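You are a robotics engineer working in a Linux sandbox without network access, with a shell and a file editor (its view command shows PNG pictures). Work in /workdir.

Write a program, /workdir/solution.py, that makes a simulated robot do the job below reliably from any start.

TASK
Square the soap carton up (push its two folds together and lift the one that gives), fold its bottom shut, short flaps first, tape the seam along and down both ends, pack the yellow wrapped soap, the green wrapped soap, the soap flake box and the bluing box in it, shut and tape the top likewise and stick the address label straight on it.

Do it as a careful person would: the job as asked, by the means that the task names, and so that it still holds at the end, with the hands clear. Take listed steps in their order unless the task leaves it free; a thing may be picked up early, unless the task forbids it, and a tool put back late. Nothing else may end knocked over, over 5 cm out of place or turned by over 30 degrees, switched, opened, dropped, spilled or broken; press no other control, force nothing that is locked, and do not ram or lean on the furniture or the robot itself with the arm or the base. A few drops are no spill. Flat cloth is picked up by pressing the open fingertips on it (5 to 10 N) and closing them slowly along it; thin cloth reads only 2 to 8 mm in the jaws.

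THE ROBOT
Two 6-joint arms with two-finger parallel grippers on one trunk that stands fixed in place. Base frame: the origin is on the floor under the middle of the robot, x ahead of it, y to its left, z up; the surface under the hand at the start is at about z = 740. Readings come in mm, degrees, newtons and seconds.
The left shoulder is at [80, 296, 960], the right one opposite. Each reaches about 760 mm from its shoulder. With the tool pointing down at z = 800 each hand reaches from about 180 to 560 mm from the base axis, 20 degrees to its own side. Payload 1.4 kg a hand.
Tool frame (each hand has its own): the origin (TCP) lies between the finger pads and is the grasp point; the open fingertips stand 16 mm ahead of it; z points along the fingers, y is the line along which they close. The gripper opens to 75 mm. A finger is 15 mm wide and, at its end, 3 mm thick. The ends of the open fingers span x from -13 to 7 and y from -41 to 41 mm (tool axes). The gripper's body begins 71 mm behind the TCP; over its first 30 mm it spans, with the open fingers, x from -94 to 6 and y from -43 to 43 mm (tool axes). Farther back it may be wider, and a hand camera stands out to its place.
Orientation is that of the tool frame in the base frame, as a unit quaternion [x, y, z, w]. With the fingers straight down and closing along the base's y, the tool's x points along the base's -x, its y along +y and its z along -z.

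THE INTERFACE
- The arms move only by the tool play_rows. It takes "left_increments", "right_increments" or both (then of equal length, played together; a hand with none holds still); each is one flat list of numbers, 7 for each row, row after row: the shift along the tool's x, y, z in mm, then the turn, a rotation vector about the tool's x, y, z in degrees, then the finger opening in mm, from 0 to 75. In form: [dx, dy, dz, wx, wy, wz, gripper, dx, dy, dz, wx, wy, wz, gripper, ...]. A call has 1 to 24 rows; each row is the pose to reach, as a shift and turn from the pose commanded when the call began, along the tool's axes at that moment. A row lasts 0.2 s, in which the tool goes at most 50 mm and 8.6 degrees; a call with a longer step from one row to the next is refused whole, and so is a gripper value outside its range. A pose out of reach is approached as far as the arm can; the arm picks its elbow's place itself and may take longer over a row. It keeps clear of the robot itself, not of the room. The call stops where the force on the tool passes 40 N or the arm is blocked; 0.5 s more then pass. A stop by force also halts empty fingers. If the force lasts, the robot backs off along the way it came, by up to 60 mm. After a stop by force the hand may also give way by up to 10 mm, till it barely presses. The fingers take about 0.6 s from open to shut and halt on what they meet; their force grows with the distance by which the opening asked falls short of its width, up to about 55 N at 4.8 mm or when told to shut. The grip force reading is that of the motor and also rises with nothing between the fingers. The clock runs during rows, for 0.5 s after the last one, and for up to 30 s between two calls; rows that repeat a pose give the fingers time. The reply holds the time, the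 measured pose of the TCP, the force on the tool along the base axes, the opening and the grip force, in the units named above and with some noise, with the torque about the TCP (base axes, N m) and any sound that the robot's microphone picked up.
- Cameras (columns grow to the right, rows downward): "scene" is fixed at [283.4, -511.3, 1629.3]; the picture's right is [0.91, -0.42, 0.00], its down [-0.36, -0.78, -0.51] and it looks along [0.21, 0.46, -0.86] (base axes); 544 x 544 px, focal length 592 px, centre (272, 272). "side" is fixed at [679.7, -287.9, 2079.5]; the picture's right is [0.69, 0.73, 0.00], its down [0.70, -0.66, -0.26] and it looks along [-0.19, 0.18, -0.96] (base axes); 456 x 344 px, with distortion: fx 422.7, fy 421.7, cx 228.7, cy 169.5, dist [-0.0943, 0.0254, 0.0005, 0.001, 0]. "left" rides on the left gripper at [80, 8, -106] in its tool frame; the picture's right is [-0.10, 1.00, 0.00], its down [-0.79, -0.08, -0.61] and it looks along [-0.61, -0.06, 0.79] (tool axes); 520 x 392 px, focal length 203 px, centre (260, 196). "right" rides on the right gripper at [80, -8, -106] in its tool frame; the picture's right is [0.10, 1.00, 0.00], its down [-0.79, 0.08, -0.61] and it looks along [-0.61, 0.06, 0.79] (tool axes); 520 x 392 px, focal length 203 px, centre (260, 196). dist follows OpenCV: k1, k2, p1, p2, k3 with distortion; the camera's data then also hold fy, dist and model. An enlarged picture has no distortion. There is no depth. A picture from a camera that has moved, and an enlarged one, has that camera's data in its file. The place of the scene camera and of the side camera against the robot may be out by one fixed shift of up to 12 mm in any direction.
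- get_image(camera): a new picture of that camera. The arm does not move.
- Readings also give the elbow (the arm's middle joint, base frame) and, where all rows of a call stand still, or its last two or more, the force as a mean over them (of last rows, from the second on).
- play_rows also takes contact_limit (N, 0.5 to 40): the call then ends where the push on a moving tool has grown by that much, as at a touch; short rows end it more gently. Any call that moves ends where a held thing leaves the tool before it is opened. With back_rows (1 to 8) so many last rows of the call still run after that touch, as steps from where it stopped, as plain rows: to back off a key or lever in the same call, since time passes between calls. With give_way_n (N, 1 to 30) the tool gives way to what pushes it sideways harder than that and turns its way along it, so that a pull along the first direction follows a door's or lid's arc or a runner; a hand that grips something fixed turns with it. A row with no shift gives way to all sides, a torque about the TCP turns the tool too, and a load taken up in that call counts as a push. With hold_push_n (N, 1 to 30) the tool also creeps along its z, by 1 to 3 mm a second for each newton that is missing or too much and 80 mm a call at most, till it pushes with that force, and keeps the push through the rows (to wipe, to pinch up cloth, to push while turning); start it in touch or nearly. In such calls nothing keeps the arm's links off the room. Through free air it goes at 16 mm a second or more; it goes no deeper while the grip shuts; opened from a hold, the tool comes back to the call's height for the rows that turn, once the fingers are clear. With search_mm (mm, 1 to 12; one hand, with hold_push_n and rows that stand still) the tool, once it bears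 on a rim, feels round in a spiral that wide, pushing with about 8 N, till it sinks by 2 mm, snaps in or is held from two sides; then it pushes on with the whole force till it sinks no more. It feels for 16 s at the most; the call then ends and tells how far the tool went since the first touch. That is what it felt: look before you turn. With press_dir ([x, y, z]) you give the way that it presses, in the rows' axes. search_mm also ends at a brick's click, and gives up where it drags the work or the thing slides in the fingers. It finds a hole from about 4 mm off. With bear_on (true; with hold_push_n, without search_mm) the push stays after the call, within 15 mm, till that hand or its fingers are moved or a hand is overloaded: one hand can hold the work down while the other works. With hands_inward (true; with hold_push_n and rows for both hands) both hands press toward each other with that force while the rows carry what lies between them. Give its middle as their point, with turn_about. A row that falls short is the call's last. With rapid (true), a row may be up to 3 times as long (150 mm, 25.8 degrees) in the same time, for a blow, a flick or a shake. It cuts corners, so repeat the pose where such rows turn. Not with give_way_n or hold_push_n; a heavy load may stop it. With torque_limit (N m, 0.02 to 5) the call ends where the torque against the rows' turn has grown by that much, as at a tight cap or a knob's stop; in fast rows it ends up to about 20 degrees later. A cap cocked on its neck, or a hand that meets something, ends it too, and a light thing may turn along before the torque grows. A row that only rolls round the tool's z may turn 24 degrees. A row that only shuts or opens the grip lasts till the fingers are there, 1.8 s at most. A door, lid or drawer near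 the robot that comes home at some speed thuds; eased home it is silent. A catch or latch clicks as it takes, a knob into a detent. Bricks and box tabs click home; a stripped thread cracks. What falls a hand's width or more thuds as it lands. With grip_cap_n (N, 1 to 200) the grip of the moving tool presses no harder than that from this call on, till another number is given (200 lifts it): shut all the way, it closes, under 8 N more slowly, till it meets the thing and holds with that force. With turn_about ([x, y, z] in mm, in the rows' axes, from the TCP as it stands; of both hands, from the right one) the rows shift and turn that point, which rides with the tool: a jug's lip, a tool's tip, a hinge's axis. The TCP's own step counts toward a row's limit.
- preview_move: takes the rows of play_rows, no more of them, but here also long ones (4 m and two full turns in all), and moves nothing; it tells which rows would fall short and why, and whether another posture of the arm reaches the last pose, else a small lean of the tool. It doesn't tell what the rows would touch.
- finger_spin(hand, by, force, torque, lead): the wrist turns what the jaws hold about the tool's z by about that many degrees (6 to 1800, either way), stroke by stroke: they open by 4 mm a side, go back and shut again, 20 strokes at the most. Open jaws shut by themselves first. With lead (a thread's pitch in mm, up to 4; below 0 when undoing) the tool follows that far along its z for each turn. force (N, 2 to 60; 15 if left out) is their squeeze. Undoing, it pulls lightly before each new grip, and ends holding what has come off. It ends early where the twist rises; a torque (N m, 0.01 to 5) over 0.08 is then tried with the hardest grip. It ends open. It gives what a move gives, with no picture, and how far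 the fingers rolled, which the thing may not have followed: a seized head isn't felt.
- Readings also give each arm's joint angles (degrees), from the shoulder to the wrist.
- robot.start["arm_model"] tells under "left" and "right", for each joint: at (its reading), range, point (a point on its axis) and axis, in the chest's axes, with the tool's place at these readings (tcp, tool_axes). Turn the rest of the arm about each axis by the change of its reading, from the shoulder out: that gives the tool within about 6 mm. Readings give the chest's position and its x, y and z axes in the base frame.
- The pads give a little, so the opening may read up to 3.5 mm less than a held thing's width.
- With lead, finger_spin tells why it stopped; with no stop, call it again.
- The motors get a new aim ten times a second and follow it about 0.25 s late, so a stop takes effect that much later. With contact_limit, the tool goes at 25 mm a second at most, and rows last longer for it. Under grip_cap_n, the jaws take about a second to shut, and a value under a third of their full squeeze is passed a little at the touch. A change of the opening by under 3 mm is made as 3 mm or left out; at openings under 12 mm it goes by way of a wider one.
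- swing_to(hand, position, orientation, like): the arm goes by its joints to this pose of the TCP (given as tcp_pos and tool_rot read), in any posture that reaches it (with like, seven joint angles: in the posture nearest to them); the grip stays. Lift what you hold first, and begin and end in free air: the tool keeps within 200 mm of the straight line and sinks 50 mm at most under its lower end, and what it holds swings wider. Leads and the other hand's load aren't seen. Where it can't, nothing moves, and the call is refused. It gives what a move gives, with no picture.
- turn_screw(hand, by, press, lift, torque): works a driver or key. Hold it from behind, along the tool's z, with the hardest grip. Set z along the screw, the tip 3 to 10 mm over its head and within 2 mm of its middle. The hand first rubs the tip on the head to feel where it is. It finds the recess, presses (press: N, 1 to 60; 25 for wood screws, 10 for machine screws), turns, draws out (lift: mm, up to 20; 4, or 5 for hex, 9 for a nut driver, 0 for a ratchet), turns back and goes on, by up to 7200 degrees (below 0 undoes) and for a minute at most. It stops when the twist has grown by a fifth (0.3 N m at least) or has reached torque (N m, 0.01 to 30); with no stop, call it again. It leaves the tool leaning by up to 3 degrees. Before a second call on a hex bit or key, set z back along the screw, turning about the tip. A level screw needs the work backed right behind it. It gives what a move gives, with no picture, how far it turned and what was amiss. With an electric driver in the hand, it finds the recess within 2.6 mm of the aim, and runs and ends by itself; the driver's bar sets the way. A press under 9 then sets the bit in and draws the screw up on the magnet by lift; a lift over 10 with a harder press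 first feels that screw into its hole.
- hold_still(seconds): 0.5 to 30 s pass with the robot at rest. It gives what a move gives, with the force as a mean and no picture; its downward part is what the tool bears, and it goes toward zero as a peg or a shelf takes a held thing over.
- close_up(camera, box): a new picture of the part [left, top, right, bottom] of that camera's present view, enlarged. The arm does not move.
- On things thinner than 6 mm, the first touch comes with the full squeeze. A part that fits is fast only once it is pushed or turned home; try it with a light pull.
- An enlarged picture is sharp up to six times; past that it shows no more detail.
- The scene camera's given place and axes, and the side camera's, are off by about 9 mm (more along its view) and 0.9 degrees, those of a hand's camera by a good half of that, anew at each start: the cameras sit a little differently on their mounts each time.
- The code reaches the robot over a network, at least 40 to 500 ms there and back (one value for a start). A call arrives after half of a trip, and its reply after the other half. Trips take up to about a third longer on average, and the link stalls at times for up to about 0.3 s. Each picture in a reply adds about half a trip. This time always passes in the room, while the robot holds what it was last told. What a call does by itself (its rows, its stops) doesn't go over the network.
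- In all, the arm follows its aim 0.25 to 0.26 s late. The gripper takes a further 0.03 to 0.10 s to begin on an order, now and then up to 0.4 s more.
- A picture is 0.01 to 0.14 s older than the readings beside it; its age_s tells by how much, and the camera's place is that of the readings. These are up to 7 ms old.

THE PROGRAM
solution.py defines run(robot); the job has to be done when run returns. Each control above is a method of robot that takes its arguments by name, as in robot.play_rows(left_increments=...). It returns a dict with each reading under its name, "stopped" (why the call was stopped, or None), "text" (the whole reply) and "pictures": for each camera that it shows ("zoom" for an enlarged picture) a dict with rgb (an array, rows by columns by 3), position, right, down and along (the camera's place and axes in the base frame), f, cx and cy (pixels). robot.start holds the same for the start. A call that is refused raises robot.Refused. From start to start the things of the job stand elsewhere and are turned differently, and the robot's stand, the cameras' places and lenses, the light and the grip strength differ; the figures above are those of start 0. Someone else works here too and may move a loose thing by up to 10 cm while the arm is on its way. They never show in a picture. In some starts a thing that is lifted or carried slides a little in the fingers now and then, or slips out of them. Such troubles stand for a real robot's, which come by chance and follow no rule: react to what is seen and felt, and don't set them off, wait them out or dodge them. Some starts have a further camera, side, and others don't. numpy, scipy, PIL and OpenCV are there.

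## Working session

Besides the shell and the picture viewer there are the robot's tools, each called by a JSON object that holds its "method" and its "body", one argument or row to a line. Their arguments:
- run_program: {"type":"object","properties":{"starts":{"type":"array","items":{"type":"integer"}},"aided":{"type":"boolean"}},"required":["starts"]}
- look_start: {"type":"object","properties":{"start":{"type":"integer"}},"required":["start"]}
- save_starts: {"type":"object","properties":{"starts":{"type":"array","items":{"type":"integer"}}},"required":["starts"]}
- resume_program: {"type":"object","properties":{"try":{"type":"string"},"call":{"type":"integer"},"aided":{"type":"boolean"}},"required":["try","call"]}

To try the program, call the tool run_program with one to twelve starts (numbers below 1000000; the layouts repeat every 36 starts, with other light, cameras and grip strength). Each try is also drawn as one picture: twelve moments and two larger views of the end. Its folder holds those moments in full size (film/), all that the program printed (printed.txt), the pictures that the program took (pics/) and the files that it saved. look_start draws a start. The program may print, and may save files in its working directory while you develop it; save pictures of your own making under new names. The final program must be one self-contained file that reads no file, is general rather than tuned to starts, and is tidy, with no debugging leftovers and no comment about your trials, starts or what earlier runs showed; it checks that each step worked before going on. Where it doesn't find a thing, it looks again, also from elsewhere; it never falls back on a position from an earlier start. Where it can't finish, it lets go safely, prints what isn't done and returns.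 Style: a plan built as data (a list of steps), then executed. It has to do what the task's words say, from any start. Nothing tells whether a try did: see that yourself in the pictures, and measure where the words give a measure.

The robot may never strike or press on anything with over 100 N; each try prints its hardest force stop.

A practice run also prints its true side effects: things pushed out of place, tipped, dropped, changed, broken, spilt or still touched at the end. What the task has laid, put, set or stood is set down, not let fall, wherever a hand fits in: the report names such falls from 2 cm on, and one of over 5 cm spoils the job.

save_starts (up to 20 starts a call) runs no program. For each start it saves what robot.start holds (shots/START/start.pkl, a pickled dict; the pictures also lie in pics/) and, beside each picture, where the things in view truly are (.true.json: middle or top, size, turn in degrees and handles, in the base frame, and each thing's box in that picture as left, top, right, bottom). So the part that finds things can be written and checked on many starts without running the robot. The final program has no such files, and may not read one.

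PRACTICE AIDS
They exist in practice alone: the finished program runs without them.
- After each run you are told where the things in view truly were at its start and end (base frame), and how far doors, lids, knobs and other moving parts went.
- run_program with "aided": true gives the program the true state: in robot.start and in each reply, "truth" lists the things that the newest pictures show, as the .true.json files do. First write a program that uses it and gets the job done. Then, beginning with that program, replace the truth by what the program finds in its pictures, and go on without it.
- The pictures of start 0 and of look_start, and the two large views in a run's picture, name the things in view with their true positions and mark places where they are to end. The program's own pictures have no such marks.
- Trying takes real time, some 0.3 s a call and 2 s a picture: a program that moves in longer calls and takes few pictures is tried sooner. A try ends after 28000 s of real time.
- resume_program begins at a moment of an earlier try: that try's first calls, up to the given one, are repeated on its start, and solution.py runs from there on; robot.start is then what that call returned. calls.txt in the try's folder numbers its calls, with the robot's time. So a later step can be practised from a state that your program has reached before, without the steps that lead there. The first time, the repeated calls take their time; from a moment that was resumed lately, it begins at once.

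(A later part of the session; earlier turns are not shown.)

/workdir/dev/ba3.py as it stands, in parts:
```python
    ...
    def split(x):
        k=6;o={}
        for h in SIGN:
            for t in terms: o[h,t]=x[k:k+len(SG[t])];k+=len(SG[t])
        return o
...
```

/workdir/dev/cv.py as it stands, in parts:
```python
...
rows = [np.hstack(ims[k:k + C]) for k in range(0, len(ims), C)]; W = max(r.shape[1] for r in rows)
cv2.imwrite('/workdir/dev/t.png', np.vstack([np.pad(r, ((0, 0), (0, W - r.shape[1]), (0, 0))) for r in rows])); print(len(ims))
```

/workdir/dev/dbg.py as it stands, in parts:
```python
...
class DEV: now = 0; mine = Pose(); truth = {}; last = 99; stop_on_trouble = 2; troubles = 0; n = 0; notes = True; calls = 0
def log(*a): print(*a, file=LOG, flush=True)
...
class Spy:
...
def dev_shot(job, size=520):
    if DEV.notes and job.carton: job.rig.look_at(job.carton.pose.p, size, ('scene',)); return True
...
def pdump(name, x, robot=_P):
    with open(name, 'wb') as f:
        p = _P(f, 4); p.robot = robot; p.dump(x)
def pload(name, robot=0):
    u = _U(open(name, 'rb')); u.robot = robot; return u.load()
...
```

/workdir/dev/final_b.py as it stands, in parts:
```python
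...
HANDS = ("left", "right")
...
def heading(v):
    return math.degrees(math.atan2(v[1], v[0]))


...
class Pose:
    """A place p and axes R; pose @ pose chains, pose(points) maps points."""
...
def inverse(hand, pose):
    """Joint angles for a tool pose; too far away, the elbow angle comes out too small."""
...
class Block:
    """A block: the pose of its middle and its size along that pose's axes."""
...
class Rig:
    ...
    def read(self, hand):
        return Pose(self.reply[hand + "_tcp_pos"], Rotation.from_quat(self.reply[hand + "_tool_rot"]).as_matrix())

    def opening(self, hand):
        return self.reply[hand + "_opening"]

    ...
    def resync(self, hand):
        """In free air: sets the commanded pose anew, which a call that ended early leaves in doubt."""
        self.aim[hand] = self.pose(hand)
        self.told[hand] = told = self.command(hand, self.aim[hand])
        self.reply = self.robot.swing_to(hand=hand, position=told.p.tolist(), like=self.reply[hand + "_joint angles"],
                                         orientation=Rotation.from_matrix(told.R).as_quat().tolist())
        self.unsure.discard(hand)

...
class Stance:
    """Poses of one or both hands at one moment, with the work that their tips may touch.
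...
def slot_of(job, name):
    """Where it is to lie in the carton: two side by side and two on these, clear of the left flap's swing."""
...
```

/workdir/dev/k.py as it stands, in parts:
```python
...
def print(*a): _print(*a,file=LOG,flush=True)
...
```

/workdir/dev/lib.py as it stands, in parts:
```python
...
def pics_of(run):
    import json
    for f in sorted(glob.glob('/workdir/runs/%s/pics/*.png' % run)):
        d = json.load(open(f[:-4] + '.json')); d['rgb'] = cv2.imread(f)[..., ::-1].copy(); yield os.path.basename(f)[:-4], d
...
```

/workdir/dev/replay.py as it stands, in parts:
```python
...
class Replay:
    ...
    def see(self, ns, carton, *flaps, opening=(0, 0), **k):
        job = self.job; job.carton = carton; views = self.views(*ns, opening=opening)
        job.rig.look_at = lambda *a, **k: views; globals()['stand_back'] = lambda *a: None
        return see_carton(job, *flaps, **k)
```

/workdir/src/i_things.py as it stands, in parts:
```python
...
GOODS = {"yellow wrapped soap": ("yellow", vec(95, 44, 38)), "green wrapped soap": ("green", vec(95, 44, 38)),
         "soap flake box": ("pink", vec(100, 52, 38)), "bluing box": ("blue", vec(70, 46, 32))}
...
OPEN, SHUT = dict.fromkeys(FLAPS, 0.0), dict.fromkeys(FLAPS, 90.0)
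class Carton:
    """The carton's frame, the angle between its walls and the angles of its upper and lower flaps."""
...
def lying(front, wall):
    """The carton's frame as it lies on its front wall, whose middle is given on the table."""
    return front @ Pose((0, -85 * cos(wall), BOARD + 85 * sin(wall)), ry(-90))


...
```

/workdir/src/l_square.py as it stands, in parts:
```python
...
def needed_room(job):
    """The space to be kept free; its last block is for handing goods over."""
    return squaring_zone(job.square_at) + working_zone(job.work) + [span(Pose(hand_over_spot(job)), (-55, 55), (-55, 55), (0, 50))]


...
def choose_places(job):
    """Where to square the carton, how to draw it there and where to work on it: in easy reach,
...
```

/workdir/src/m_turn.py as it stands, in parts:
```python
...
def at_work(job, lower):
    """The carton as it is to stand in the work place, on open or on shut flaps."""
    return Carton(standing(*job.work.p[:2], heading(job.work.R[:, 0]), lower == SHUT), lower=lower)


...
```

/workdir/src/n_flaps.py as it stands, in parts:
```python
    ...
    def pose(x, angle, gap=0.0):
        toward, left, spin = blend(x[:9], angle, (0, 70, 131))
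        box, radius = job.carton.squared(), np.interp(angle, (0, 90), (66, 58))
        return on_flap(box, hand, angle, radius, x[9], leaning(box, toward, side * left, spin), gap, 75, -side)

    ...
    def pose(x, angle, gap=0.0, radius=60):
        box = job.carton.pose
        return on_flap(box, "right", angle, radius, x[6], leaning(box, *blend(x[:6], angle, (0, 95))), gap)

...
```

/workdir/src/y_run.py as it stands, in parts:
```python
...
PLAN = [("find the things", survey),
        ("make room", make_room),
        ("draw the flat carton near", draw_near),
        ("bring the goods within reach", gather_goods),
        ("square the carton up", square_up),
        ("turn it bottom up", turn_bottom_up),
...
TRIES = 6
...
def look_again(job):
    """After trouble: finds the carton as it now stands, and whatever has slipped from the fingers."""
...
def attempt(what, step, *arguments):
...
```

```bash
cd /workdir && export OMP_NUM_THREADS=1 OPENBLAS_NUM_THREADS=1; tail -25 dev/dbg.py | cut -c1-220; cat > dev/opt_res.py <<'E'
def resumed(robot, name):
    robot = Spy(robot); job = pload(name, robot); rig = job.rig; rig.reply = robot.start; Stance.offsets = rig.offsets; DEV.now = robot.start['time_s']
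    rig.__dict__.pop('look_at', None)
    for h in HANDS:
        rig.grip[h] = float(np.clip(round(rig.opening(h)), 0, 75)); rig.told[h] = rig.read(h); rig.aim[h] = rig.pose(h); rig.led[h] = inverse(h, rig.aim[h]); rig.resync(h)
    return job
def go_on(job, first, last):
    names = [p[0] for p in PLAN]
    for what, step, *arguments in PLAN[names.index(first):names.index(last) + 1]:
        log('---', what)
        for _ in range(TRIES):
            if not job.mishaps and attempt(what, step, job, *arguments): break
            if attempt("let go", let_go, job) and job.carton: attempt("look again", look_again, job)
        else: return
        dev_shot(job, 900)
DEV.stop_on_trouble = 6
def _run(robot):
    if robot.start['time_s'] < 400:
        job = resumed(robot, '/workdir/dev/rp_x.pkl'); go_on(job, "turn it bottom up", "fold the bottom's short flaps")
    else:
        job = resumed(robot, '/workdir/dev/rp_y.pkl'); job.lost['bluing box'] = 'right'; look_again(job)
        go_on(job, "pack the bluing box", "pack the bluing box")
E
cat > dev/r10.py <<'E'
exec(open('/workdir/dev/replay.py').read())
R = Replay('083_start1038'); job = R.job; choose_places(job); job.goods = {}
print(R.see((85, 86, 87), Carton(lying(job.square_at, 88), 88), reach=32, swing=8), job.carton.pose.p, job.carton.wall, heading(job.carton.pose.R[:, 1]) - 90)
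del job.rig.look_at; pdump('/workdir/dev/rp_x.pkl', job, R)
R = Replay('083_start1041'); job = R.job; choose_places(job); job.zone = needed_room(job); Stance.offsets = job.rig.offsets
print(R.see((458, 459, 460), at_work(job, SHUT), reach=32, swing=8, opening=(75, 75)), job.carton.pose.p)
for n in list(GOODS)[:3]: job.goods[n] = slot_of(job, n); job.packed[n] = job.goods.pop(n)
job.goods['bluing box'] = Block(Pose((320, 80, 756)), GOODS['bluing box'][1])
del job.rig.look_at; pdump('/workdir/dev/rp_y.pkl', job, R)
E
python3 dev/r10.py; ./mk dev/opt_res.py
```

```text
    job.__dict__.update(old.__dict__); job.rig.reply = r; Stance.offsets = job.rig.offsets
    return job, [p[0] for p in PLAN].index(what) + 1
def dev_step(job, number, first, what):
    if first <= number <= DEV.last: log('---', number, what); return True
class Enough(BaseException): pass
def dev_trouble(job, what, trouble):
    log('TROUBLE', what, trouble, [(f.name, f.lineno) for f in traceback.extract_tb(trouble.__traceback__)][1:]); st(job.rig)
    try: dev_shot(job, 800)
    except Exception: pass
    DEV.troubles += 1
    if DEV.troubles >= DEV.stop_on_trouble: raise Enough()
_Rig_init = Rig.__init__
def _init(self, robot):
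    if 'scene' not in robot.start.get('pictures', {}): robot = type('R', (), dict(start=dict(robot.start, pictures={'scene': dict(rgb=np.zeros((8, 8, 3), np.uint8), f=1, cx=1, cy=1, position=(0, 0, 0), right=(1, 0, 0), d
    _Rig_init(self, robot); self.robot = getattr(robot, 'real', robot) if isinstance(robot, type) else robot
Rig.__init__ = _init
_run = run
def run(robot):
    try: _run(robot)
    except Enough: print('dev: stopped')
    except Exception: log(traceback.format_exc()); raise
DEV.strain = 0.0
_tune0 = tune
def tune(*a, **k):
    x, DEV.strain = _tune0(*a, **k); return x, DEV.strain
places [ 370. -230.  740.] 4.0 route 3 work [ 396. -195.  740.] cost 19.5 6.9
17.13991401967215 [ 376.  -220.7  828.4] 92.5 5.4430056330002685
places [ 370. -182.  740.] 0.0 route 2 work [ 429. -175.  740.] cost 9.0 2.6
12.859048943953972 [ 417.2 -178.   792.2]
07:24:10
```

{"method": "resume_program", "body": {
  "try": "083_start1038",
  "call": 84,
  "aided": true
}}

```text
start 1038: the program ran to its end; ended at 275 s after 43 calls; force stops 0; side effects: none; picture: runs/085_start1038/film.png
truly, at the start (base frame, mm): wrapped soap middle [278.0, -85.0, 759.0], turned -43.0 degrees; soap carton inside top [431.0, -264.0, 828.0], turned -78.0 degrees; wrapped soap middle [295.0, 50.0, 759.0], turned -78.0 degrees; soap flake box middle [429.0, -65.0, 759.0], turned 13.0 degrees; bluing box middle [405.0, 139.0, 756.0], turned 107.0 degrees; address label middle [564.0, -49.0, 815.0], turned -87.0 degrees; soap carton left bottom flap middle [379.0, -240.0, 749.0], turned to 0.0 degrees (shut 90.0, open 0.0); soap carton front bottom flap middle [383.0, -275.0, 742.0], turned to 0.0 degrees (shut 90.0, open 0.0); soap carton left wall middle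 [467.0, -221.0, 749.0], turned to 2.0 degrees (shut 90.0, open 0.0); soap carton back bottom flap middle [419.0, -441.0, 752.0], turned to 0.0 degrees (shut 90.0, open 0.0); soap carton left top flap middle [555.0, -202.0, 749.0], turned to 0.0 degrees (shut 90.0, open 0.0); soap carton right bottom flap middle [430.0, -474.0, 745.0], turned to -0.0 degrees (shut 90.0, open 0.0); soap carton back wall middle [510.0, -421.0, 752.0], turned to 178.0 degrees (shut 90.0, open 0.0); soap carton front top flap middle [566.0, -235.0, 742.0], turned to 0.0 degrees (shut 90.0, open 0.0); soap carton back top flap middle [602.0, -401.0, 752.0], turned to 0.0 degrees (shut 90.0, open 0.0); label feeder middle [590.0, -47.0, 777.0], turned -87.0 degrees
truly, at the end (base frame, mm): soap carton middle [328.0, -243.0, 876.0], turned -54.0 degrees; wrapped soap middle [286.0, 166.0, 759.0], turned -20.0 degrees; soap carton inside top [398.0, -192.0, 921.0], turned -54.0 degrees; wrapped soap middle [295.0, 50.0, 759.0], turned -78.0 degrees; soap flake box middle [481.0, 73.0, 759.0], turned 40.0 degrees; bluing box middle [405.0, 139.0, 756.0], turned 107.0 degrees; address label middle [564.0, -49.0, 815.0], turned -87.0 degrees; soap carton front bottom flap middle [328.0, -243.0, 970.0], turned to 0.1 degrees (shut 90.0, open 0.0); soap carton front top flap middle [329.0, -243.0, 783.0], turned to 0.9 degrees (shut 90.0, open 0.0); soap carton right bottom flap middle [450.0, -260.0, 907.0], turned to 112.4 degrees (shut 90.0, open 0.0); soap carton right wall middle [472.0, -293.0, 876.0], turned to 87.6 degrees (shut 90.0, open 0.0); soap carton left bottom flap middle [351.0, -130.0, 907.0], turned to 112.4 degrees (shut 90.0, open 0.0); soap carton left wall middle [329.0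, -96.0, 876.0], turned to 87.6 degrees (shut 90.0, open 0.0); soap carton back bottom flap middle [473.0, -146.0, 970.0], turned to 0.0 degrees (shut 90.0, open 0.0); soap carton right top flap middle [472.0, -293.0, 787.0], turned to -0.0 degrees (shut 90.0, open 0.0); soap carton back wall middle [473.0, -146.0, 876.0], turned to 92.4 degrees (shut 90.0, open 0.0)
truly, parts that move: soap carton left bottom flap turns from 90 (shut) to 0 (open) degrees: 0 at the start, 0 to 172 on the way, 112.4 at the end; soap carton front bottom flap turns from 90 (shut) to 0 (open) degrees: 0 at the start, 0 to 0.1 on the way, 0.1 at the end; soap carton left wall turns from 90 (shut) to 0 (open) degrees: 2 at the start, 2 to 135 on the way, 87.6 at the end; soap carton back bottom flap turns from 90 (shut) to 0 (open) degrees: 0 at the start, 0 to 0 on the way, 0 at the end; soap carton left top flap turns from 90 (shut) to 0 (open) degrees: 0 at the start, 0 to 0 on the way, -0 at the end; soap carton right bottom flap turns from 90 (shut) to 0 (open) degrees: -0 at the start, -0 to 172 on the way, 112.4 at the end; soap carton back wall turns from 90 (shut) to 0 (open) degrees: 178 at the start, 45 to 178 on the way, 92.4 at the end; soap carton front top flap turns from 90 (shut) to 0 (open) degrees: 0 at the start, 0 to 1.5 on the way, 0.9 at the end
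```

{"method": "resume_program", "body": {
  "try": "083_start1041",
  "call": 457,
  "aided": true
}}

```text
start 1041: the program ran to its end; ended at 1069 s after 73 calls; force stops 0; side effects: none; picture: runs/086_start1041/film.png
truly, at the start (base frame, mm): soap carton middle [311.0, -215.0, 742.0], turned -90.0 degrees; wrapped soap middle [307.0, -15.0, 759.0], turned 121.0 degrees; soap carton inside top [267.0, -214.0, 828.0], turned -90.0 degrees; wrapped soap middle [267.0, 155.0, 759.0], turned 37.0 degrees; soap flake box middle [461.0, -26.0, 759.0], turned -72.0 degrees; bluing box middle [395.0, 95.0, 756.0], turned -57.0 degrees; address label middle [504.0, 123.0, 815.0], turned -73.0 degrees; soap carton left wall middle [311.0, -179.0, 749.0], turned to 2.0 degrees (shut 90.0, open 0.0); soap carton left top flap middle [401.0, -180.0, 749.0], turned to 0.0 degrees (shut 90.0, open 0.0); soap carton front top flap middle [405.0, -215.0, 742.0], turned to 0.0 degrees (shut 90.0, open 0.0); soap carton left bottom flap middle [221.0, -179.0, 749.0], turned to 0.0 degrees (shut 90.0, open 0.0); soap carton front bottom flap middle [217.0, -214.0, 742.0], turned to 0.0 degrees (shut 90.0, open 0.0); soap carton back wall middle [310.0, -384.0, 752.0], turned to 178.0 degrees (shut 90.0, open 0.0); label feeder middle [529.0, 131.0, 777.0], turned -73.0 degrees; soap carton back top flap middle [404.0, -385.0, 752.0], turned to 0.0 degrees (shut 90.0, open 0.0); soap carton back bottom flap middle [216.0, -384.0, 752.0], turned to 0.0 degrees (shut 90.0, open 0.0)
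truly, at the end (base frame, mm): soap carton middle [488.0, -126.0, 792.0], turned -56.0 degrees; wrapped soap middle [463.0, -175.0, 766.0], turned -55.0 degrees; soap carton inside top [416.0, -175.0, 748.0], turned -56.0 degrees; wrapped soap middle [408.0, -215.0, 766.0], turned 124.0 degrees; soap flake box middle [462.0, -168.0, 803.0], turned 126.0 degrees; bluing box middle [403.0, -210.0, 800.0], turned 125.0 degrees; address label middle [504.0, 123.0, 815.0], turned -73.0 degrees; soap carton back top flap middle [347.0, -227.0, 886.0], turned to -0.3 degrees (shut 90.0, open 0.0); soap carton right top flap middle [485.0, -278.0, 882.0], turned to -0.0 degrees (shut 90.0, open 0.0); soap carton front top flap middle [489.0, -126.0, 886.0], turned to -1.4 degrees (shut 90.0, open 0.0); soap carton left top flap middle [350.0, -75.0, 882.0], turned to -0.0 degrees (shut 90.0, open 0.0); soap carton back wall middle [347.0, -227.0, 792.0], turned to 91.9 degrees (shut 90.0, open 0.0); soap carton right wall middle [485.0, -278.0, 792.0], turned to 88.1 degrees (shut 90.0, open 0.0); soap carton right bottom flap middle [460.0, -243.0, 746.0], turned to 90.0 degrees (shut 90.0, open 0.0); soap carton back bottom flap middle [383.0, -203.0, 742.0], turned to 90.1 degrees (shut 90.0, open 0.0); soap carton left wall middle [350.0, -75.0, 792.0], turned to 88.1 degrees (shut 90.0, open 0.0)
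truly, parts that move: soap carton left wall turns from 90 (shut) to 0 (open) degrees: 2 at the start, 2 to 133.6 on the way, 88.1 at the end; soap carton left top flap turns from 90 (shut) to 0 (open) degrees: 0 at the start, 0 to 0 on the way, -0 at the end; soap carton front top flap turns from 90 (shut) to 0 (open) degrees: 0 at the start, -2.2 to 1.2 on the way, -1.4 at the end; soap carton left bottom flap turns from 90 (shut) to 0 (open) degrees: 0 at the start, 0 to 172 on the way, 98.2 at the end; soap carton front bottom flap turns from 90 (shut) to 0 (open) degrees: 0 at the start, -0.8 to 90.6 on the way, 90.3 at the end; soap carton back wall turns from 90 (shut) to 0 (open) degrees: 178 at the start, 46.4 to 178 on the way, 91.9 at the end; soap carton back top flap turns from 90 (shut) to 0 (open) degrees: 0 at the start, -0.5 to 0.9 on the way, -0.3 at the end; soap carton back bottom flap turns from 90 (shut) to 0 (open) degrees: 0 at the start, -0.4 to 90.3 on the way, 90.1 at the end
```

```bash
cd /workdir && W=170 dev/lg 085 1038 | head -50; W=170 dev/lg 086 1041 | head -60
```

```text
--- turn it bottom up
 back 60
 pinch left [48.7 30.6 -17.8] 0.0
 pinch right [58.4 50.6 -14.7] 2.5
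 v0188_carton m=0.45 slr [376 -220 828.4] 5.4 moved 1 0.0 wall 92 err [-1.8 1.5 -0.3] 0.3 TRUE [377.8 -221.5 828.8] yaw 5.1 top [100 9 0] walls 92.2 {}
 back 60
 misses [-1.2 -0 -0.3] [1.9 -0 0.9]
 pinched l t=200 p [324.2 -88.4 833.8] err [-3.9 22.8 -26.7] [6.1 2.6 1.7] F [-0.7 5.7 -2.6] op 0.0 room 42
 pinched r t=200 p [347.5 -355.4 834.8] err [10.6 -20.6 -6 ] [-5.7 -2.4 -1.4] F [1.4 -6.2 -0.5] op 0.0 room 26
 pinched TRUE [378.5 -221 829 ] yaw 5.1 top [100 9 0] walls 92.2 {}
 between tips 250 250
 carry l t=205 p [336.4 -88.3 956.4] err [1.4 18.5 -27.6] [5.6 2.4 2 ] F [-0.8 3.9 -2.5] op 0.0 room 55
 carry r t=205 p [356.2 -355.3 961 ] err [7.7 -19.6 -6.6] [-5.2 -2 -1.5] F [0 -5.8 -2.4] op 0.0 room 26
 carry TRUE [352.5 -226.5 908.5] yaw 4.0 top [-15 -4 -99] walls 92.1 {}
 between tips 250 251
 carry l t=210 p [326.7 -78.8 963.8] err [-9.8 17.8 -24.3] [6 2.7 -0.6] F [-3.3 7.5 -2 ] op 0.0 room 29
 carry r t=210 p [475.7 -302.2 962.3] err [12.5 -19.1 -7.3] [-4.3 -4.7 -0.4] F [-2 -1.7 -1.3] op 0.0 room 8
 carry TRUE [405.5 -194 912.8] yaw 33.6 top [-14 -10 -99] walls 92.1 {}
 between tips 250 251
 carry l t=214 p [314.8 -87.7 926.7] err [-8.4 19.9 -22.2] [6.5 2.6 -0.4] F [-1.4 4.5 2.5] op 0.0 room 26
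 carry r t=214 p [465.6 -310.2 922.4] err [16.9 -17.1 -5.7] [-4.5 -5.7 -0.2] F [7 -5.5 1.1] op 0.0 room 14
 carry TRUE [400.8 -198 876 ] yaw 34.8 top [0 0 -100] walls 91.2 {}
 v0224_carton m=0.35 slr [396 -197.2 876.5] 34.5 moved 2 0.5 err [-1.8 0.2 0.5] 0.9 TRUE [397.8 -197.5 876 ] yaw 33.5 top [0 0 -100] walls 90.6 {'ft': 2}
--- fold the bottom's short flaps
 crease left [0 25 0 0 15 0 7.3 2.2 0.6 -40 ] 0.5
 crease right [-10.3 -6.2 37.8 -10.3 7.7 0.3 5.4 -0.7 -0.2 -37.1] 4.6
 v0242_carton m=0.38 slr [395.2 -197.2 876.5] 34.5 moved 1 0.0 err [-2.5 0.2 0.5] 0.9 TRUE [397.8 -197.5 876 ] yaw 33.5 top [0 0 -100] walls 90.6 {'ft': 2}
 131 l t=255 p [298.1 -122.7 902.9] err [11.2 -15.6 14.5] [-4.3 -2.9 0.5] F [-3.6 4 1.6] op 75.1 room 7
 131 r t=255 p [428.2 -314.5 905.8] err [-12.2 5.8 7.5] [1.6 2.3 -0.1] F [-6.1 0.9 1.5] op 75.1 room 16
 131 TRUE [399.2 -195.5 876 ] yaw 34.8 top [0 0 -100] walls 89.0 {'lb': 128, 'rb': 128}
 pinched l t=261 p [293.5 -118.7 904.1] err [-4.1 6.7 2.7] [1.7 1.1 -0.1] F [-1.8 4.4 0.2] op 7.8 room 11
 pinched r t=261 p [432.5 -312.2 908.2] err [3.1 -0.5 5 ] [0.1 -0.8 -0.2] F [0.1 -2.8 0.2] op 7.0 room 13
 pinched TRUE [400 -193.8 877.8] yaw 36.1 top [1 -1 -100] walls 87.6 {'lb': 172, 'rb': 172}
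 v0272_carton m=0.30 slr [397.5 -192 876.5] 35.9 moved 6 1.4 err [-3 2.5 0.5] -0.2 TRUE [400.5 -194.5 876 ] yaw 36.1 top [0 0 -100] walls 87.6 {'lb': 112, 'rb': 112}
 v0933_carton m=0.25 slr [417.2 -178 792.2] 34.7 moved 0 0.0 err [-0.2 -1.5 0.2] 1.2 TRUE [417.5 -176.5 792 ] yaw 33.5 top [0 0 100] walls 88.1 {'bb': 90, 'ft': -2, 'rb':
 in carton bluing box 0.32020037031608894 [-32.2 17.8 27.8]
 searched bluing box 0.47986052198282236
--- pack the bluing box
 spot bluing 28 [312.5 82.5 756 ] 0.0
 v0989_thing m=0.71 sl [344.8 103.8 775 ] moved 3 0.0 bluing box err [-0.2 -2.2 0 ] 4.4 tilt 90
 spot bluing 28 [312.5 82.5 756 ] 0.0
 above l t=1011 p [312.8 96.8 778.7] err [-3.4 1.6 -2.3] [0.5 0.5 0.1] F [0.9 1 0.4] op 45.8 room 35
 above r t=1011 p [354.5 -91.7 989.1] err [-2.5 1.1 -2.3] [0 0.5 0 ] F [2.1 0.1 -0.1] op 74.9 room 10
 put l t=1012 p [313.9 91.3 767.8] err [-2.3 -3.9 7.8] [-1.5 0.4 -0.3] F [-0.7 1.1 5.8] op 45.8 room 34
 put r t=1012 p [354.4 -91.7 989.1] err [-2.6 1.1 -2.3] [0 0.5 0 ] F [2.8 0.9 -0.3] op 74.9 room 10
 v1017_carton m=0.27 slr [419.5 -172.8 792.2] 35.3 moved 6 0.6 err [2.1 3.7 0.2] 1.8 TRUE [417.4 -176.5 792 ] yaw 33.5 top [0 0 100] walls 88.1 {'fb': 90, 'ft': -2, 'lb':
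 v1028_thing m=0.70 sr [311.8 86 756 ] moved 4 1.0 bluing box err [-1.2 2 0 ] -1.0 tilt 0
 weak 0.20
 v1046_carton m=0.20 slr [418 -175 792.2] 35.0 moved 3 0.3 err [0.5 1.5 0.2] 1.5 TRUE [417.5 -176.5 792 ] yaw 33.5 top [0 0 100] walls 88.1 {'bb': 90, 'ft': -2, 'rb': 90}
 above l t=1061 p [330.1 324 996.9] err [0.3 0.4 0.6] [-0.1 -0.2 0 ] F [0.3 -1.2 -0.8] op 67.6 room 14
 above r t=1061 p [410.1 -221.7 827.6] err [-3 -1.5 -3.1] [-0.2 0.4 -0.4] F [-1 -1.4 -0.2] op 45.8 room 35
 put l t=1062 p [330.1 324 997 ] err [0.3 0.4 0.7] [-0.1 -0.2 0 ] F [1.3 -0.8 -1.5] op 67.6 room 14
 put r t=1062 p [412.1 -221.8 809 ] err [-1 -1.5 -0.7] [-0.1 0.1 -0.5] F [0 0.3 1.7] op 45.8 room 39
 v1067_thing m=0.86 sr [402.2 -214.1 801 ] moved 4 0.2 bluing box err [-0.8 -4.1 1 ] 0.5 tilt 4
```

```bash
cd /workdir && ./mkfinal && cp solution.py dev/final_c.py; ls dev/*.py | tr '\n' ' '; cat src/o_tape.py | sed -n 1,259p
```

```text
unused attr angle 331
2823 solution.py
07:48:28
dev/ba.py dev/ba2.py dev/ba3.py dev/c1.py dev/c2.py dev/c3.py dev/c4.py dev/c5.py dev/c6.py dev/c7.py dev/c8.py dev/c9.py dev/cache.py dev/cv.py dev/dbg.py dev/dbg_old.py dev/dry.py dev/e1.py dev/e10.py dev/e11.py dev/e12.py dev/e13.py dev/e14.py dev/e15.py dev/e16.py dev/e17.py dev/e18.py dev/e19.py dev/e2.py dev/e20.py dev/e21.py dev/e22.py dev/e23.py dev/e24.py dev/e25.py dev/e26.py dev/e27.py dev/e28.py dev/e29.py dev/e3.py dev/e30.py dev/e31.py dev/e32.py dev/e33.py dev/e34.py dev/e35.py dev/e36.py dev/e37.py dev/e38.py dev/e39.py dev/e4.py dev/e40.py dev/e41.py dev/e5.py dev/e6.py dev/e7.py dev/e8.py dev/e9.py dev/ed.py dev/f1.py dev/fa.py dev/final_a.py dev/final_b.py dev/final_c.py dev/fl.py dev/fl2.py dev/g1.py dev/g10.py dev/g2.py dev/g3.py dev/g4.py dev/g5.py dev/g6.py dev/g7.py dev/g8.py dev/g9.py dev/k.py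 dev/k2.py dev/k3.py dev/k4.py dev/k5.py dev/kin.py dev/lb.py dev/lib.py dev/lib0.py dev/map.py dev/mont.py dev/o1.py dev/o2.py dev/o3.py dev/o5.py dev/o6.py dev/opt.py dev/opt0.py dev/opt_flip.py dev/opt_res.py dev/p1.py dev/p2.py dev/p3.py dev/p4.py dev/p5.py dev/p6.py dev/r1.py dev/r10.py dev/r2.py dev/r3.py dev/r4.py dev/r5.py dev/r6.py dev/r7.py dev/r8.py dev/r9.py dev/replay.py dev/s1.py dev/s2.py dev/smoke.py dev/solution_080.py dev/sq.py dev/t1.py dev/t2.py dev/tile.py dev/tips.py dev/tn.py dev/tp.py dev/truth.py dev/unused.py dev/v1.py dev/v2.py dev/v3.py dev/v4.py dev/v5.py dev/vlib.py dev/x1.py dev/x2.py dev/x3.py dev/yaws.py 
# ---------------------------------------------------------------- taping

FOR_TAPING = gun_grasp(178, 10, True)
STEEP, LOW = 86, 42


def gun_strain(job, gun, grasp):
    lifted = gun.shifted(55 * UP)
    return worst([Stance({"right": p}, openings={"right": 52}) for p in (gun @ grasp, (gun @ grasp).backed(70), lifted @ grasp)],
                 job.obstacles("gun"))


def bearing(job, gun, force=(0, 0, 0)):
    """The pose to command so that the held gun stands at a pose, its roller pushing with a force."""
    grasp = job.holding["right"][1]
    pose = pushing("right", gun @ grasp, GUN_WEIGHT * UP, grasp.inv()(GUN_MIDDLE))
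    return pushing("right", pose, force, grasp.inv().p)


def rolled(gun, roll):
    """The gun turned about its handle, and how high it then has to be lifted to rest on its edge."""
    return gun @ Pose((0, HANDLE_Y, 0), rx(roll)) @ Pose((0, -HANDLE_Y, 0)), 82 * abs(sin(roll)) * UP


def find_gun_again(job):
    """Whether the gun is still about where it was."""
    expected = job.gun
    pose = see_close(job, gun_model(), expected @ Pose(ROLL), 380, "right")
    job.gun = pose @ Pose(-ROLL) if pose else search(job, find_gun, "tape gun")
    return pose and np.dot(job.gun.gap(expected), (1, 2)) < 25


def take_gun(job, grasp, roll=0.0):
    rig = job.rig
    job.travel({"right": (rolled(job.gun, roll)[0] @ grasp).backed(70)}, {"right": 52}, rest=2)
    if not find_gun_again(job):
        raise Trouble("the tape gun has been moved")
    gun, lift = rolled(job.gun, roll)
    close_in(rig, "right", (gun @ grasp).backed(42), gun @ grasp)
    along, _, height = gun.inv()(rig.pose("right").p)
    rig.set_grip("right", 30, rest=1, grip_cap_n=200)
    rig.work_fingers({"right": rig.aim["right"].shifted(lift / 2)}, 0, rest=4)
    if not 17 < rig.opening("right") < 29:
        raise Trouble("the fingers missed the tape gun's handle")
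    job.take_up("right", "gun", Pose((along, HANDLE_Y, height), grasp.R), GUN_BALLS)


def release_gun(job, gun, roll=0.0):
    rig, pose = job.rig, rolled(gun, roll)[0] @ job.holding["right"][1]
    rig.go("right", pose.shifted(rolled(gun, roll)[1] / 2 - UP), step=10, rest=1)
    rig.set_grip("right", 52)
    job.let_be("right", gun)
    rig.go("right", pose.backed(75), step=25)


def lay_gun(job, gun):
    job.travel({"right": bearing(job, gun.shifted(50 * UP))})
    job.rig.go("right", bearing(job, gun.shifted(8 * UP)), step=12)
    release_gun(job, gun)


def shift_gun(job, goal, slack=0.0):
    """Slides the gun to the goal, give or take the slack; where it lies far out, the hand leans and tips it."""
    middle = Pose(GUN_MIDDLE)

    def eased(x):
        dx, dy, yaw = slack * np.tanh(x[4:])
        return goal @ middle @ Pose((dx, dy, 0), rz(0.75 * yaw)) @ middle.inv()

    def stances(x):
        return [Stance({"right": (rolled(gun, roll)[0] @ gun_grasp(*x[:2], False)).backed(back)}, openings={"right": 52})
                for gun, roll in ((job.gun, x[2]), (eased(x), x[3])) for back in (0, 70)]

    x = tune(stances, (232, 10, 0, 0, 0, 0, 0), (5, 12, 4, 2, 0.5, 0.5, 0.5), job.obstacles("gun"))[0]
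    log('  shift gun', x, round(DEV.strain, 1), np.array(job.gun.gap(goal)))  # DEV
    take_gun(job, gun_grasp(*x[:2], False), x[2])
    first, last = (Pose.shifted(*rolled(gun, roll)) @ middle for gun, roll in ((job.gun, x[2]), (eased(x), x[3])))
    way = [first.towards(last, k) @ middle.inv() @ job.holding["right"][1] for k in np.linspace(0, 1, 6)]
    job.rig.go("right", *[pose.shifted(3 * UP) for pose in way], step=15, spin=6, rest=1)
    job.rig.settle("right", way[-1].shifted(UP), within=3, tries=2)
    release_gun(job, eased(x), x[3])


def handy_gun_pose(job, near):
    """The nearest pose in which the gun lies free and can be held as taping needs."""
    middle, others, best = Pose(GUN_MIDDLE), job.obstacles("gun") + working_zone(job.work), (np.inf, None)
    changes = itertools.product(range(-140, 41, 20), range(-60, 161, 20), range(-12, 67, 6))
    for cost, x, y, yaw in sorted((math.hypot(x, y) / 25 + abs(yaw) / 12, x, y, yaw) for x, y, yaw in changes):
        if cost > best[0]:
            break
        gun = (near @ middle @ Pose(R=rz(yaw))).shifted((x, y, 0)) @ middle.inv()
        if job.rig.room("right", gun @ FOR_TAPING) < 0 or not job.table.holds(gun([ROLL, (-225, HANDLE_Y, 0)]), 10).all():
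            continue
        crowded = max(0, 15 - clearances(placed(gun, GUN_BALLS), others).min())
        best = min(best, (cost + gun_strain(job, gun, FOR_TAPING) + crowded, gun), key=lambda option: option[0])
    if not best[1]:
        raise Trouble("no place to take the tape gun from")
    return best[1]


def ready_gun(job):
    for _ in range(3):
        if gun_strain(job, job.gun, FOR_TAPING) < 10:
            return
        shift_gun(job, handy_gun_pose(job, job.gun))
        find_gun_again(job)
    raise Trouble("the tape gun does not come to lie within reach")


def return_gun(job):
    for attempt in range(3):
        far, turned = (job.gun @ Pose(GUN_MIDDLE)).gap(job.gun_home @ Pose(GUN_MIDDLE))
        log('  gun from home', round(far), round(turned))  # DEV
        if far < (38 if attempt else 25) and turned < (23 if attempt else 15):
            return
        shift_gun(job, job.gun_home, 22 / (1 + attempt / 2))
        find_gun_again(job)
    raise Trouble("the tape gun is not back in its place")


def far_hold(box, x, gap=0.0):
    """The closed left hand on the far flap, out of the gun's way."""
    return touching(leaning(box, *x[1:]), box((66, limited(x[0], 105), LONG_HINGE + BOARD / 2)), UP, gap)


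def far_hold_plan(job):
    box = job.carton.pose
    guns = [gun_at(box, *place) for place in ((40, 12, 85), (123, 12, 46), (153, 2, 42), (136, -56, 42), (165, -30, 46))]

    def stances(x):
        return [Stance({"left": far_hold(box, x), "right": gun @ FOR_TAPING}, carton_blocks(box, SHUT), {"right": 22},
                       placed(gun, GUN_BALLS), apart=31) for gun in guns]

    x = tune(stances, (60, 40, 42, -60), (40, 25, 25, 40), job.obstacles("carton", "gun"), [(60, 25, 55, -95), (110, 45, 45, -70)])[0]
    log('  far hold', x, round(DEV.strain, 1))  # DEV
    return functools.partial(far_hold, box, x)


def roll_in_hand(job):
    """Where the hand's camera sees the roll: along the handle and along the fingers, the ways in which the gun can slide."""
    view, model = job.rig.look("right"), gun_model()
    view.pose = (job.rig.pose("right") @ job.holding["right"][1].inv() @ Pose(ROLL, rx(90))).inv() @ view.pose
    view.free = np.ones_like(view.free)
    return Sight([view], np.zeros(3), 160).fit(model, Pose(R=rx(-90)), 32, 6).p[:2]


def aim_gun(job):
    """Takes the gun to the carton's right end, and takes it anew if it slides in the fingers on the way."""
    for attempt in range(4):
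        take_gun(job, FOR_TAPING)
        seated = roll_in_hand(job)
        job.rig.go("right", bearing(job, job.gun.shifted(60 * UP)), step=20)
        job.travel({"right": bearing(job, gun_at(job.carton.pose, -165, -48, STEEP))}, rest=1)
        dev_gun(job, 'ready')  # DEV
        slid = roll_in_hand(job) - seated
        log('  grasp', seated, slid)  # DEV
        if np.linalg.norm(slid * (1, 0.6)) < 4 + attempt:
            return
        lay_gun(job, job.gun)
    raise Trouble("the tape gun keeps sliding in the fingers")


def run_tape(job, across, hold):
    """Rolls the tape up the right end, along the seam and down the left end, and cuts it.
    The left hand keeps the flaps down: across the seam at first, then on the far flap."""
    rig, box, top = job.rig, job.carton.pose, -3.0

    def gun(along, height, rise, push=0.0, press=0.0):
        return bearing(job, gun_at(box, along, top + height, rise), box.R @ vec(0, push, -press))

    def roller():
        return (box.inv() @ rig.pose("right") @ job.holding["right"][1].inv()).p - (0, 0, LONG_HINGE + BOARD / 2)

    def holding(pose, push, press):
        return pushing("left", pose, box.R @ vec(0, push, -press))

    rig.go("right", gun(-160, -54, STEEP), gun(-140, -54, STEEP), step=15)
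    rig.both([{"right": gun(-135, -54, STEEP, 6), "left": holding(across, -2.5, 12)}], step=10, rest=1)
    right_end = roller()[1]
    dev_gun(job, 'wall')  # DEV
    rig.go("right", gun(right_end, -18, STEEP, 6), step=10)
    rig.heard.clear()
    rig.go("right", gun(right_end, 18, STEEP, 4.5), step=5)
    dev_gun(job, 'over')  # DEV
    rig.both([{"right": gun(right_end + 23, 24, STEEP), "left": holding(across, 0, 12)}], step=10)
    rig.go("right", gun(right_end + 25, 12, STEEP, 0.5, 5), step=8)
    dev_gun(job, 'down')  # DEV
    rig.go("right", gun(-25, 12, 90, 0.5, 5), step=14)
    top += roller()[2] - ROLLER
    dev_gun(job, 'mid')  # DEV
    rig.go("left", across.shifted(25 * UP), step=25)
    job.travel({"left": hold(25)}, {"left": 0})
    rig.go("left", hold(), holding(hold(), 0, 9), step=12, rest=1)
    rig.go("right", gun(40, 12, 85, 0.5, 6), gun(70, 12, 70, 0.5, 8), gun(98, 12, 55, 0.5, 8), gun(112, 12, 48, 0.5, 6), step=10)
    dev_gun(job, 'end')  # DEV
    left_end = right_end + 2 * (HALF_LENGTH + BOARD / 2 + ROLLER) - 1
    for landing in (-8, -14):
        rig.go("right", gun(left_end + 4, 12, LOW, 0.5, 4), gun(left_end + 15, 8, LOW, 0, 2), step=6)
        dev_gun(job, 'drop')  # DEV
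        rig.go("right", gun(left_end + 14, landing - 2, LOW), gun(left_end + 4, landing, LOW), step=8)
        dev_gun(job, 'off')  # DEV
        rig.both([{"right": gun(left_end, landing, LOW, -5.5), "left": holding(hold(), 2, 9)}], step=8, rest=1)
        dev_gun(job, 'wall2')  # DEV
        rig.go("right", gun(left_end, -40, LOW, -5.5), step=10)
        dev_gun(job, 'half')  # DEV
        if roller()[2] < -24:
            break
    whole = "rip" in rig.heard and "snap" not in rig.heard
    rig.go("right", gun(left_end, -60, LOW, -5.5), step=10, rest=1)
    dev_gun(job, 'bottom')  # DEV
    rig.both([{"right": gun(left_end + 8, -58, LOW), "left": holding(hold(), 0, 9)}], step=15)
    dev_gun(job, 'c0')  # DEV
    rig.go("right", gun(left_end + 25, -50, 55), step=15)
    dev_gun(job, 'c1')  # DEV
    rig.go("left", hold(20), hold(20).shifted(box.R @ vec(0, 30, 20)), step=25)
    dev_gun(job, 'c2')  # DEV
    rig.go("right", gun(left_end + 45, 20, 55), gun(165, 65, 80), gun(60, 70, 90), step=25, may_stop=True)
    dev_gun(job, 'cut')  # DEV
    return whole


def tape_shows(job):
    """Whether tape is seen all along the seam and well down both ends, more orange or shinier than the card beside it."""
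    top, wall = LONG_HINGE + BOARD / 2, HALF_LENGTH + BOARD / 2
    spots = [(y, top) for y in np.linspace(-105, 105, 8)] + [(side * wall, top - depth) for side in (-1, 1) for depth in (14, 32)]
    points = job.carton.pose([[(x, y, z) for x in (-45, -9, 0, 9, 45)] for y, z in spots])
    normals = np.array([UP if z == top else np.sign(y) * job.carton.pose.R[:, 1] for y, z in spots])
    views, contrasts = job.rig.look_at(job.carton.pose.p, 380), []
    for view in views:
        logs = np.log(view.sample(cv2.blur(view.rgb, (3, 3)), points) + 8.0)
        excess = np.median(logs[:, 1:4], axis=1) - logs[:, [0, 4]].mean(1)
        contrast = np.maximum(excess[:, 0] - excess[:, 2], excess[:, 0])
        behind = hidden(view.pose.p, points.reshape(-1, 3), job.carton.blocks()).reshape(points.shape[:2])
        rays = view.pose.p - points[:, 2]
        facing = (normals * rays).sum(1) > 0.17 * np.linalg.norm(rays, axis=1)
        contrasts.append(np.where((view.sees(points) & ~behind).all(1) & facing, contrast, -np.inf))
    log('  tape', *['%s %s' % (v.camera[0], np.round(100 * np.maximum(c, -0.99)).astype(int)) for v, c in zip(views, contrasts)])  # DEV
    keep(job, 'tape', views, job.carton.model(), job.carton.pose, 380)  # DEV
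    best = np.max(contrasts, axis=0)
    return ((best > 0.12) | np.isinf(best)).all()


def tape(job):
    bring_to_work(job, 42, 9)
    for flap in LONG_FLAPS:
        if job.carton.upper[flap] < 30:
            fold_long_flap(job, flap)
    ready_gun(job)
    across, hold = press_flaps_shut(job), far_hold_plan(job)
    aim_gun(job)
    unbroken = run_tape(job, across, hold)
    end_pressing(job)
    lay_gun(job, job.gun)
    stand_back(job)
    see_carton(job, reach=32, swing=10)
    if not (tape_shows(job) and unbroken):
        see_carton(job, *LONG_FLAPS)
        raise Trouble("the tape does not run the whole way")
```

```bash
cd /workdir && cat > dev/ends.py <<'E'
"""ends.py RUN: the last scene close-up and last hand picture of each try"""
import sys, glob, cv2, numpy as np, os
ims = []
for d in sorted(glob.glob('/workdir/runs/%s_start*' % sys.argv[1])):
    if len(sys.argv) > 2 and d.split('start')[1] not in sys.argv[2:]: continue
    fs = sorted(glob.glob(d + '/pics/*.png'), key=lambda f: int(os.path.basename(f).split('_')[0]))[-3:]
    row = []
    for f in fs[:int(os.environ.get('K', 2))]:
        im = cv2.imread(f); H = 330; im = cv2.resize(im, None, fx=H / im.shape[0], fy=H / im.shape[0], interpolation=cv2.INTER_AREA); row.append(im)
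    im = np.hstack(row); cv2.putText(im, d.split('start')[1], (4, 18), 0, 0.6, (0, 255, 255), 2); ims.append(im)
C = int(os.environ.get('C', 3)); rows = [np.hstack(ims[k:k + C]) for k in range(0, len(ims), C)]; W = max(r.shape[1] for r in rows)
cv2.imwrite('/workdir/dev/t.png', np.vstack([np.pad(r, ((0, 0), (0, W - r.shape[1]), (0, 0))) for r in rows]))
E
python3 dev/ends.py 083
```

```text
(no output)
```

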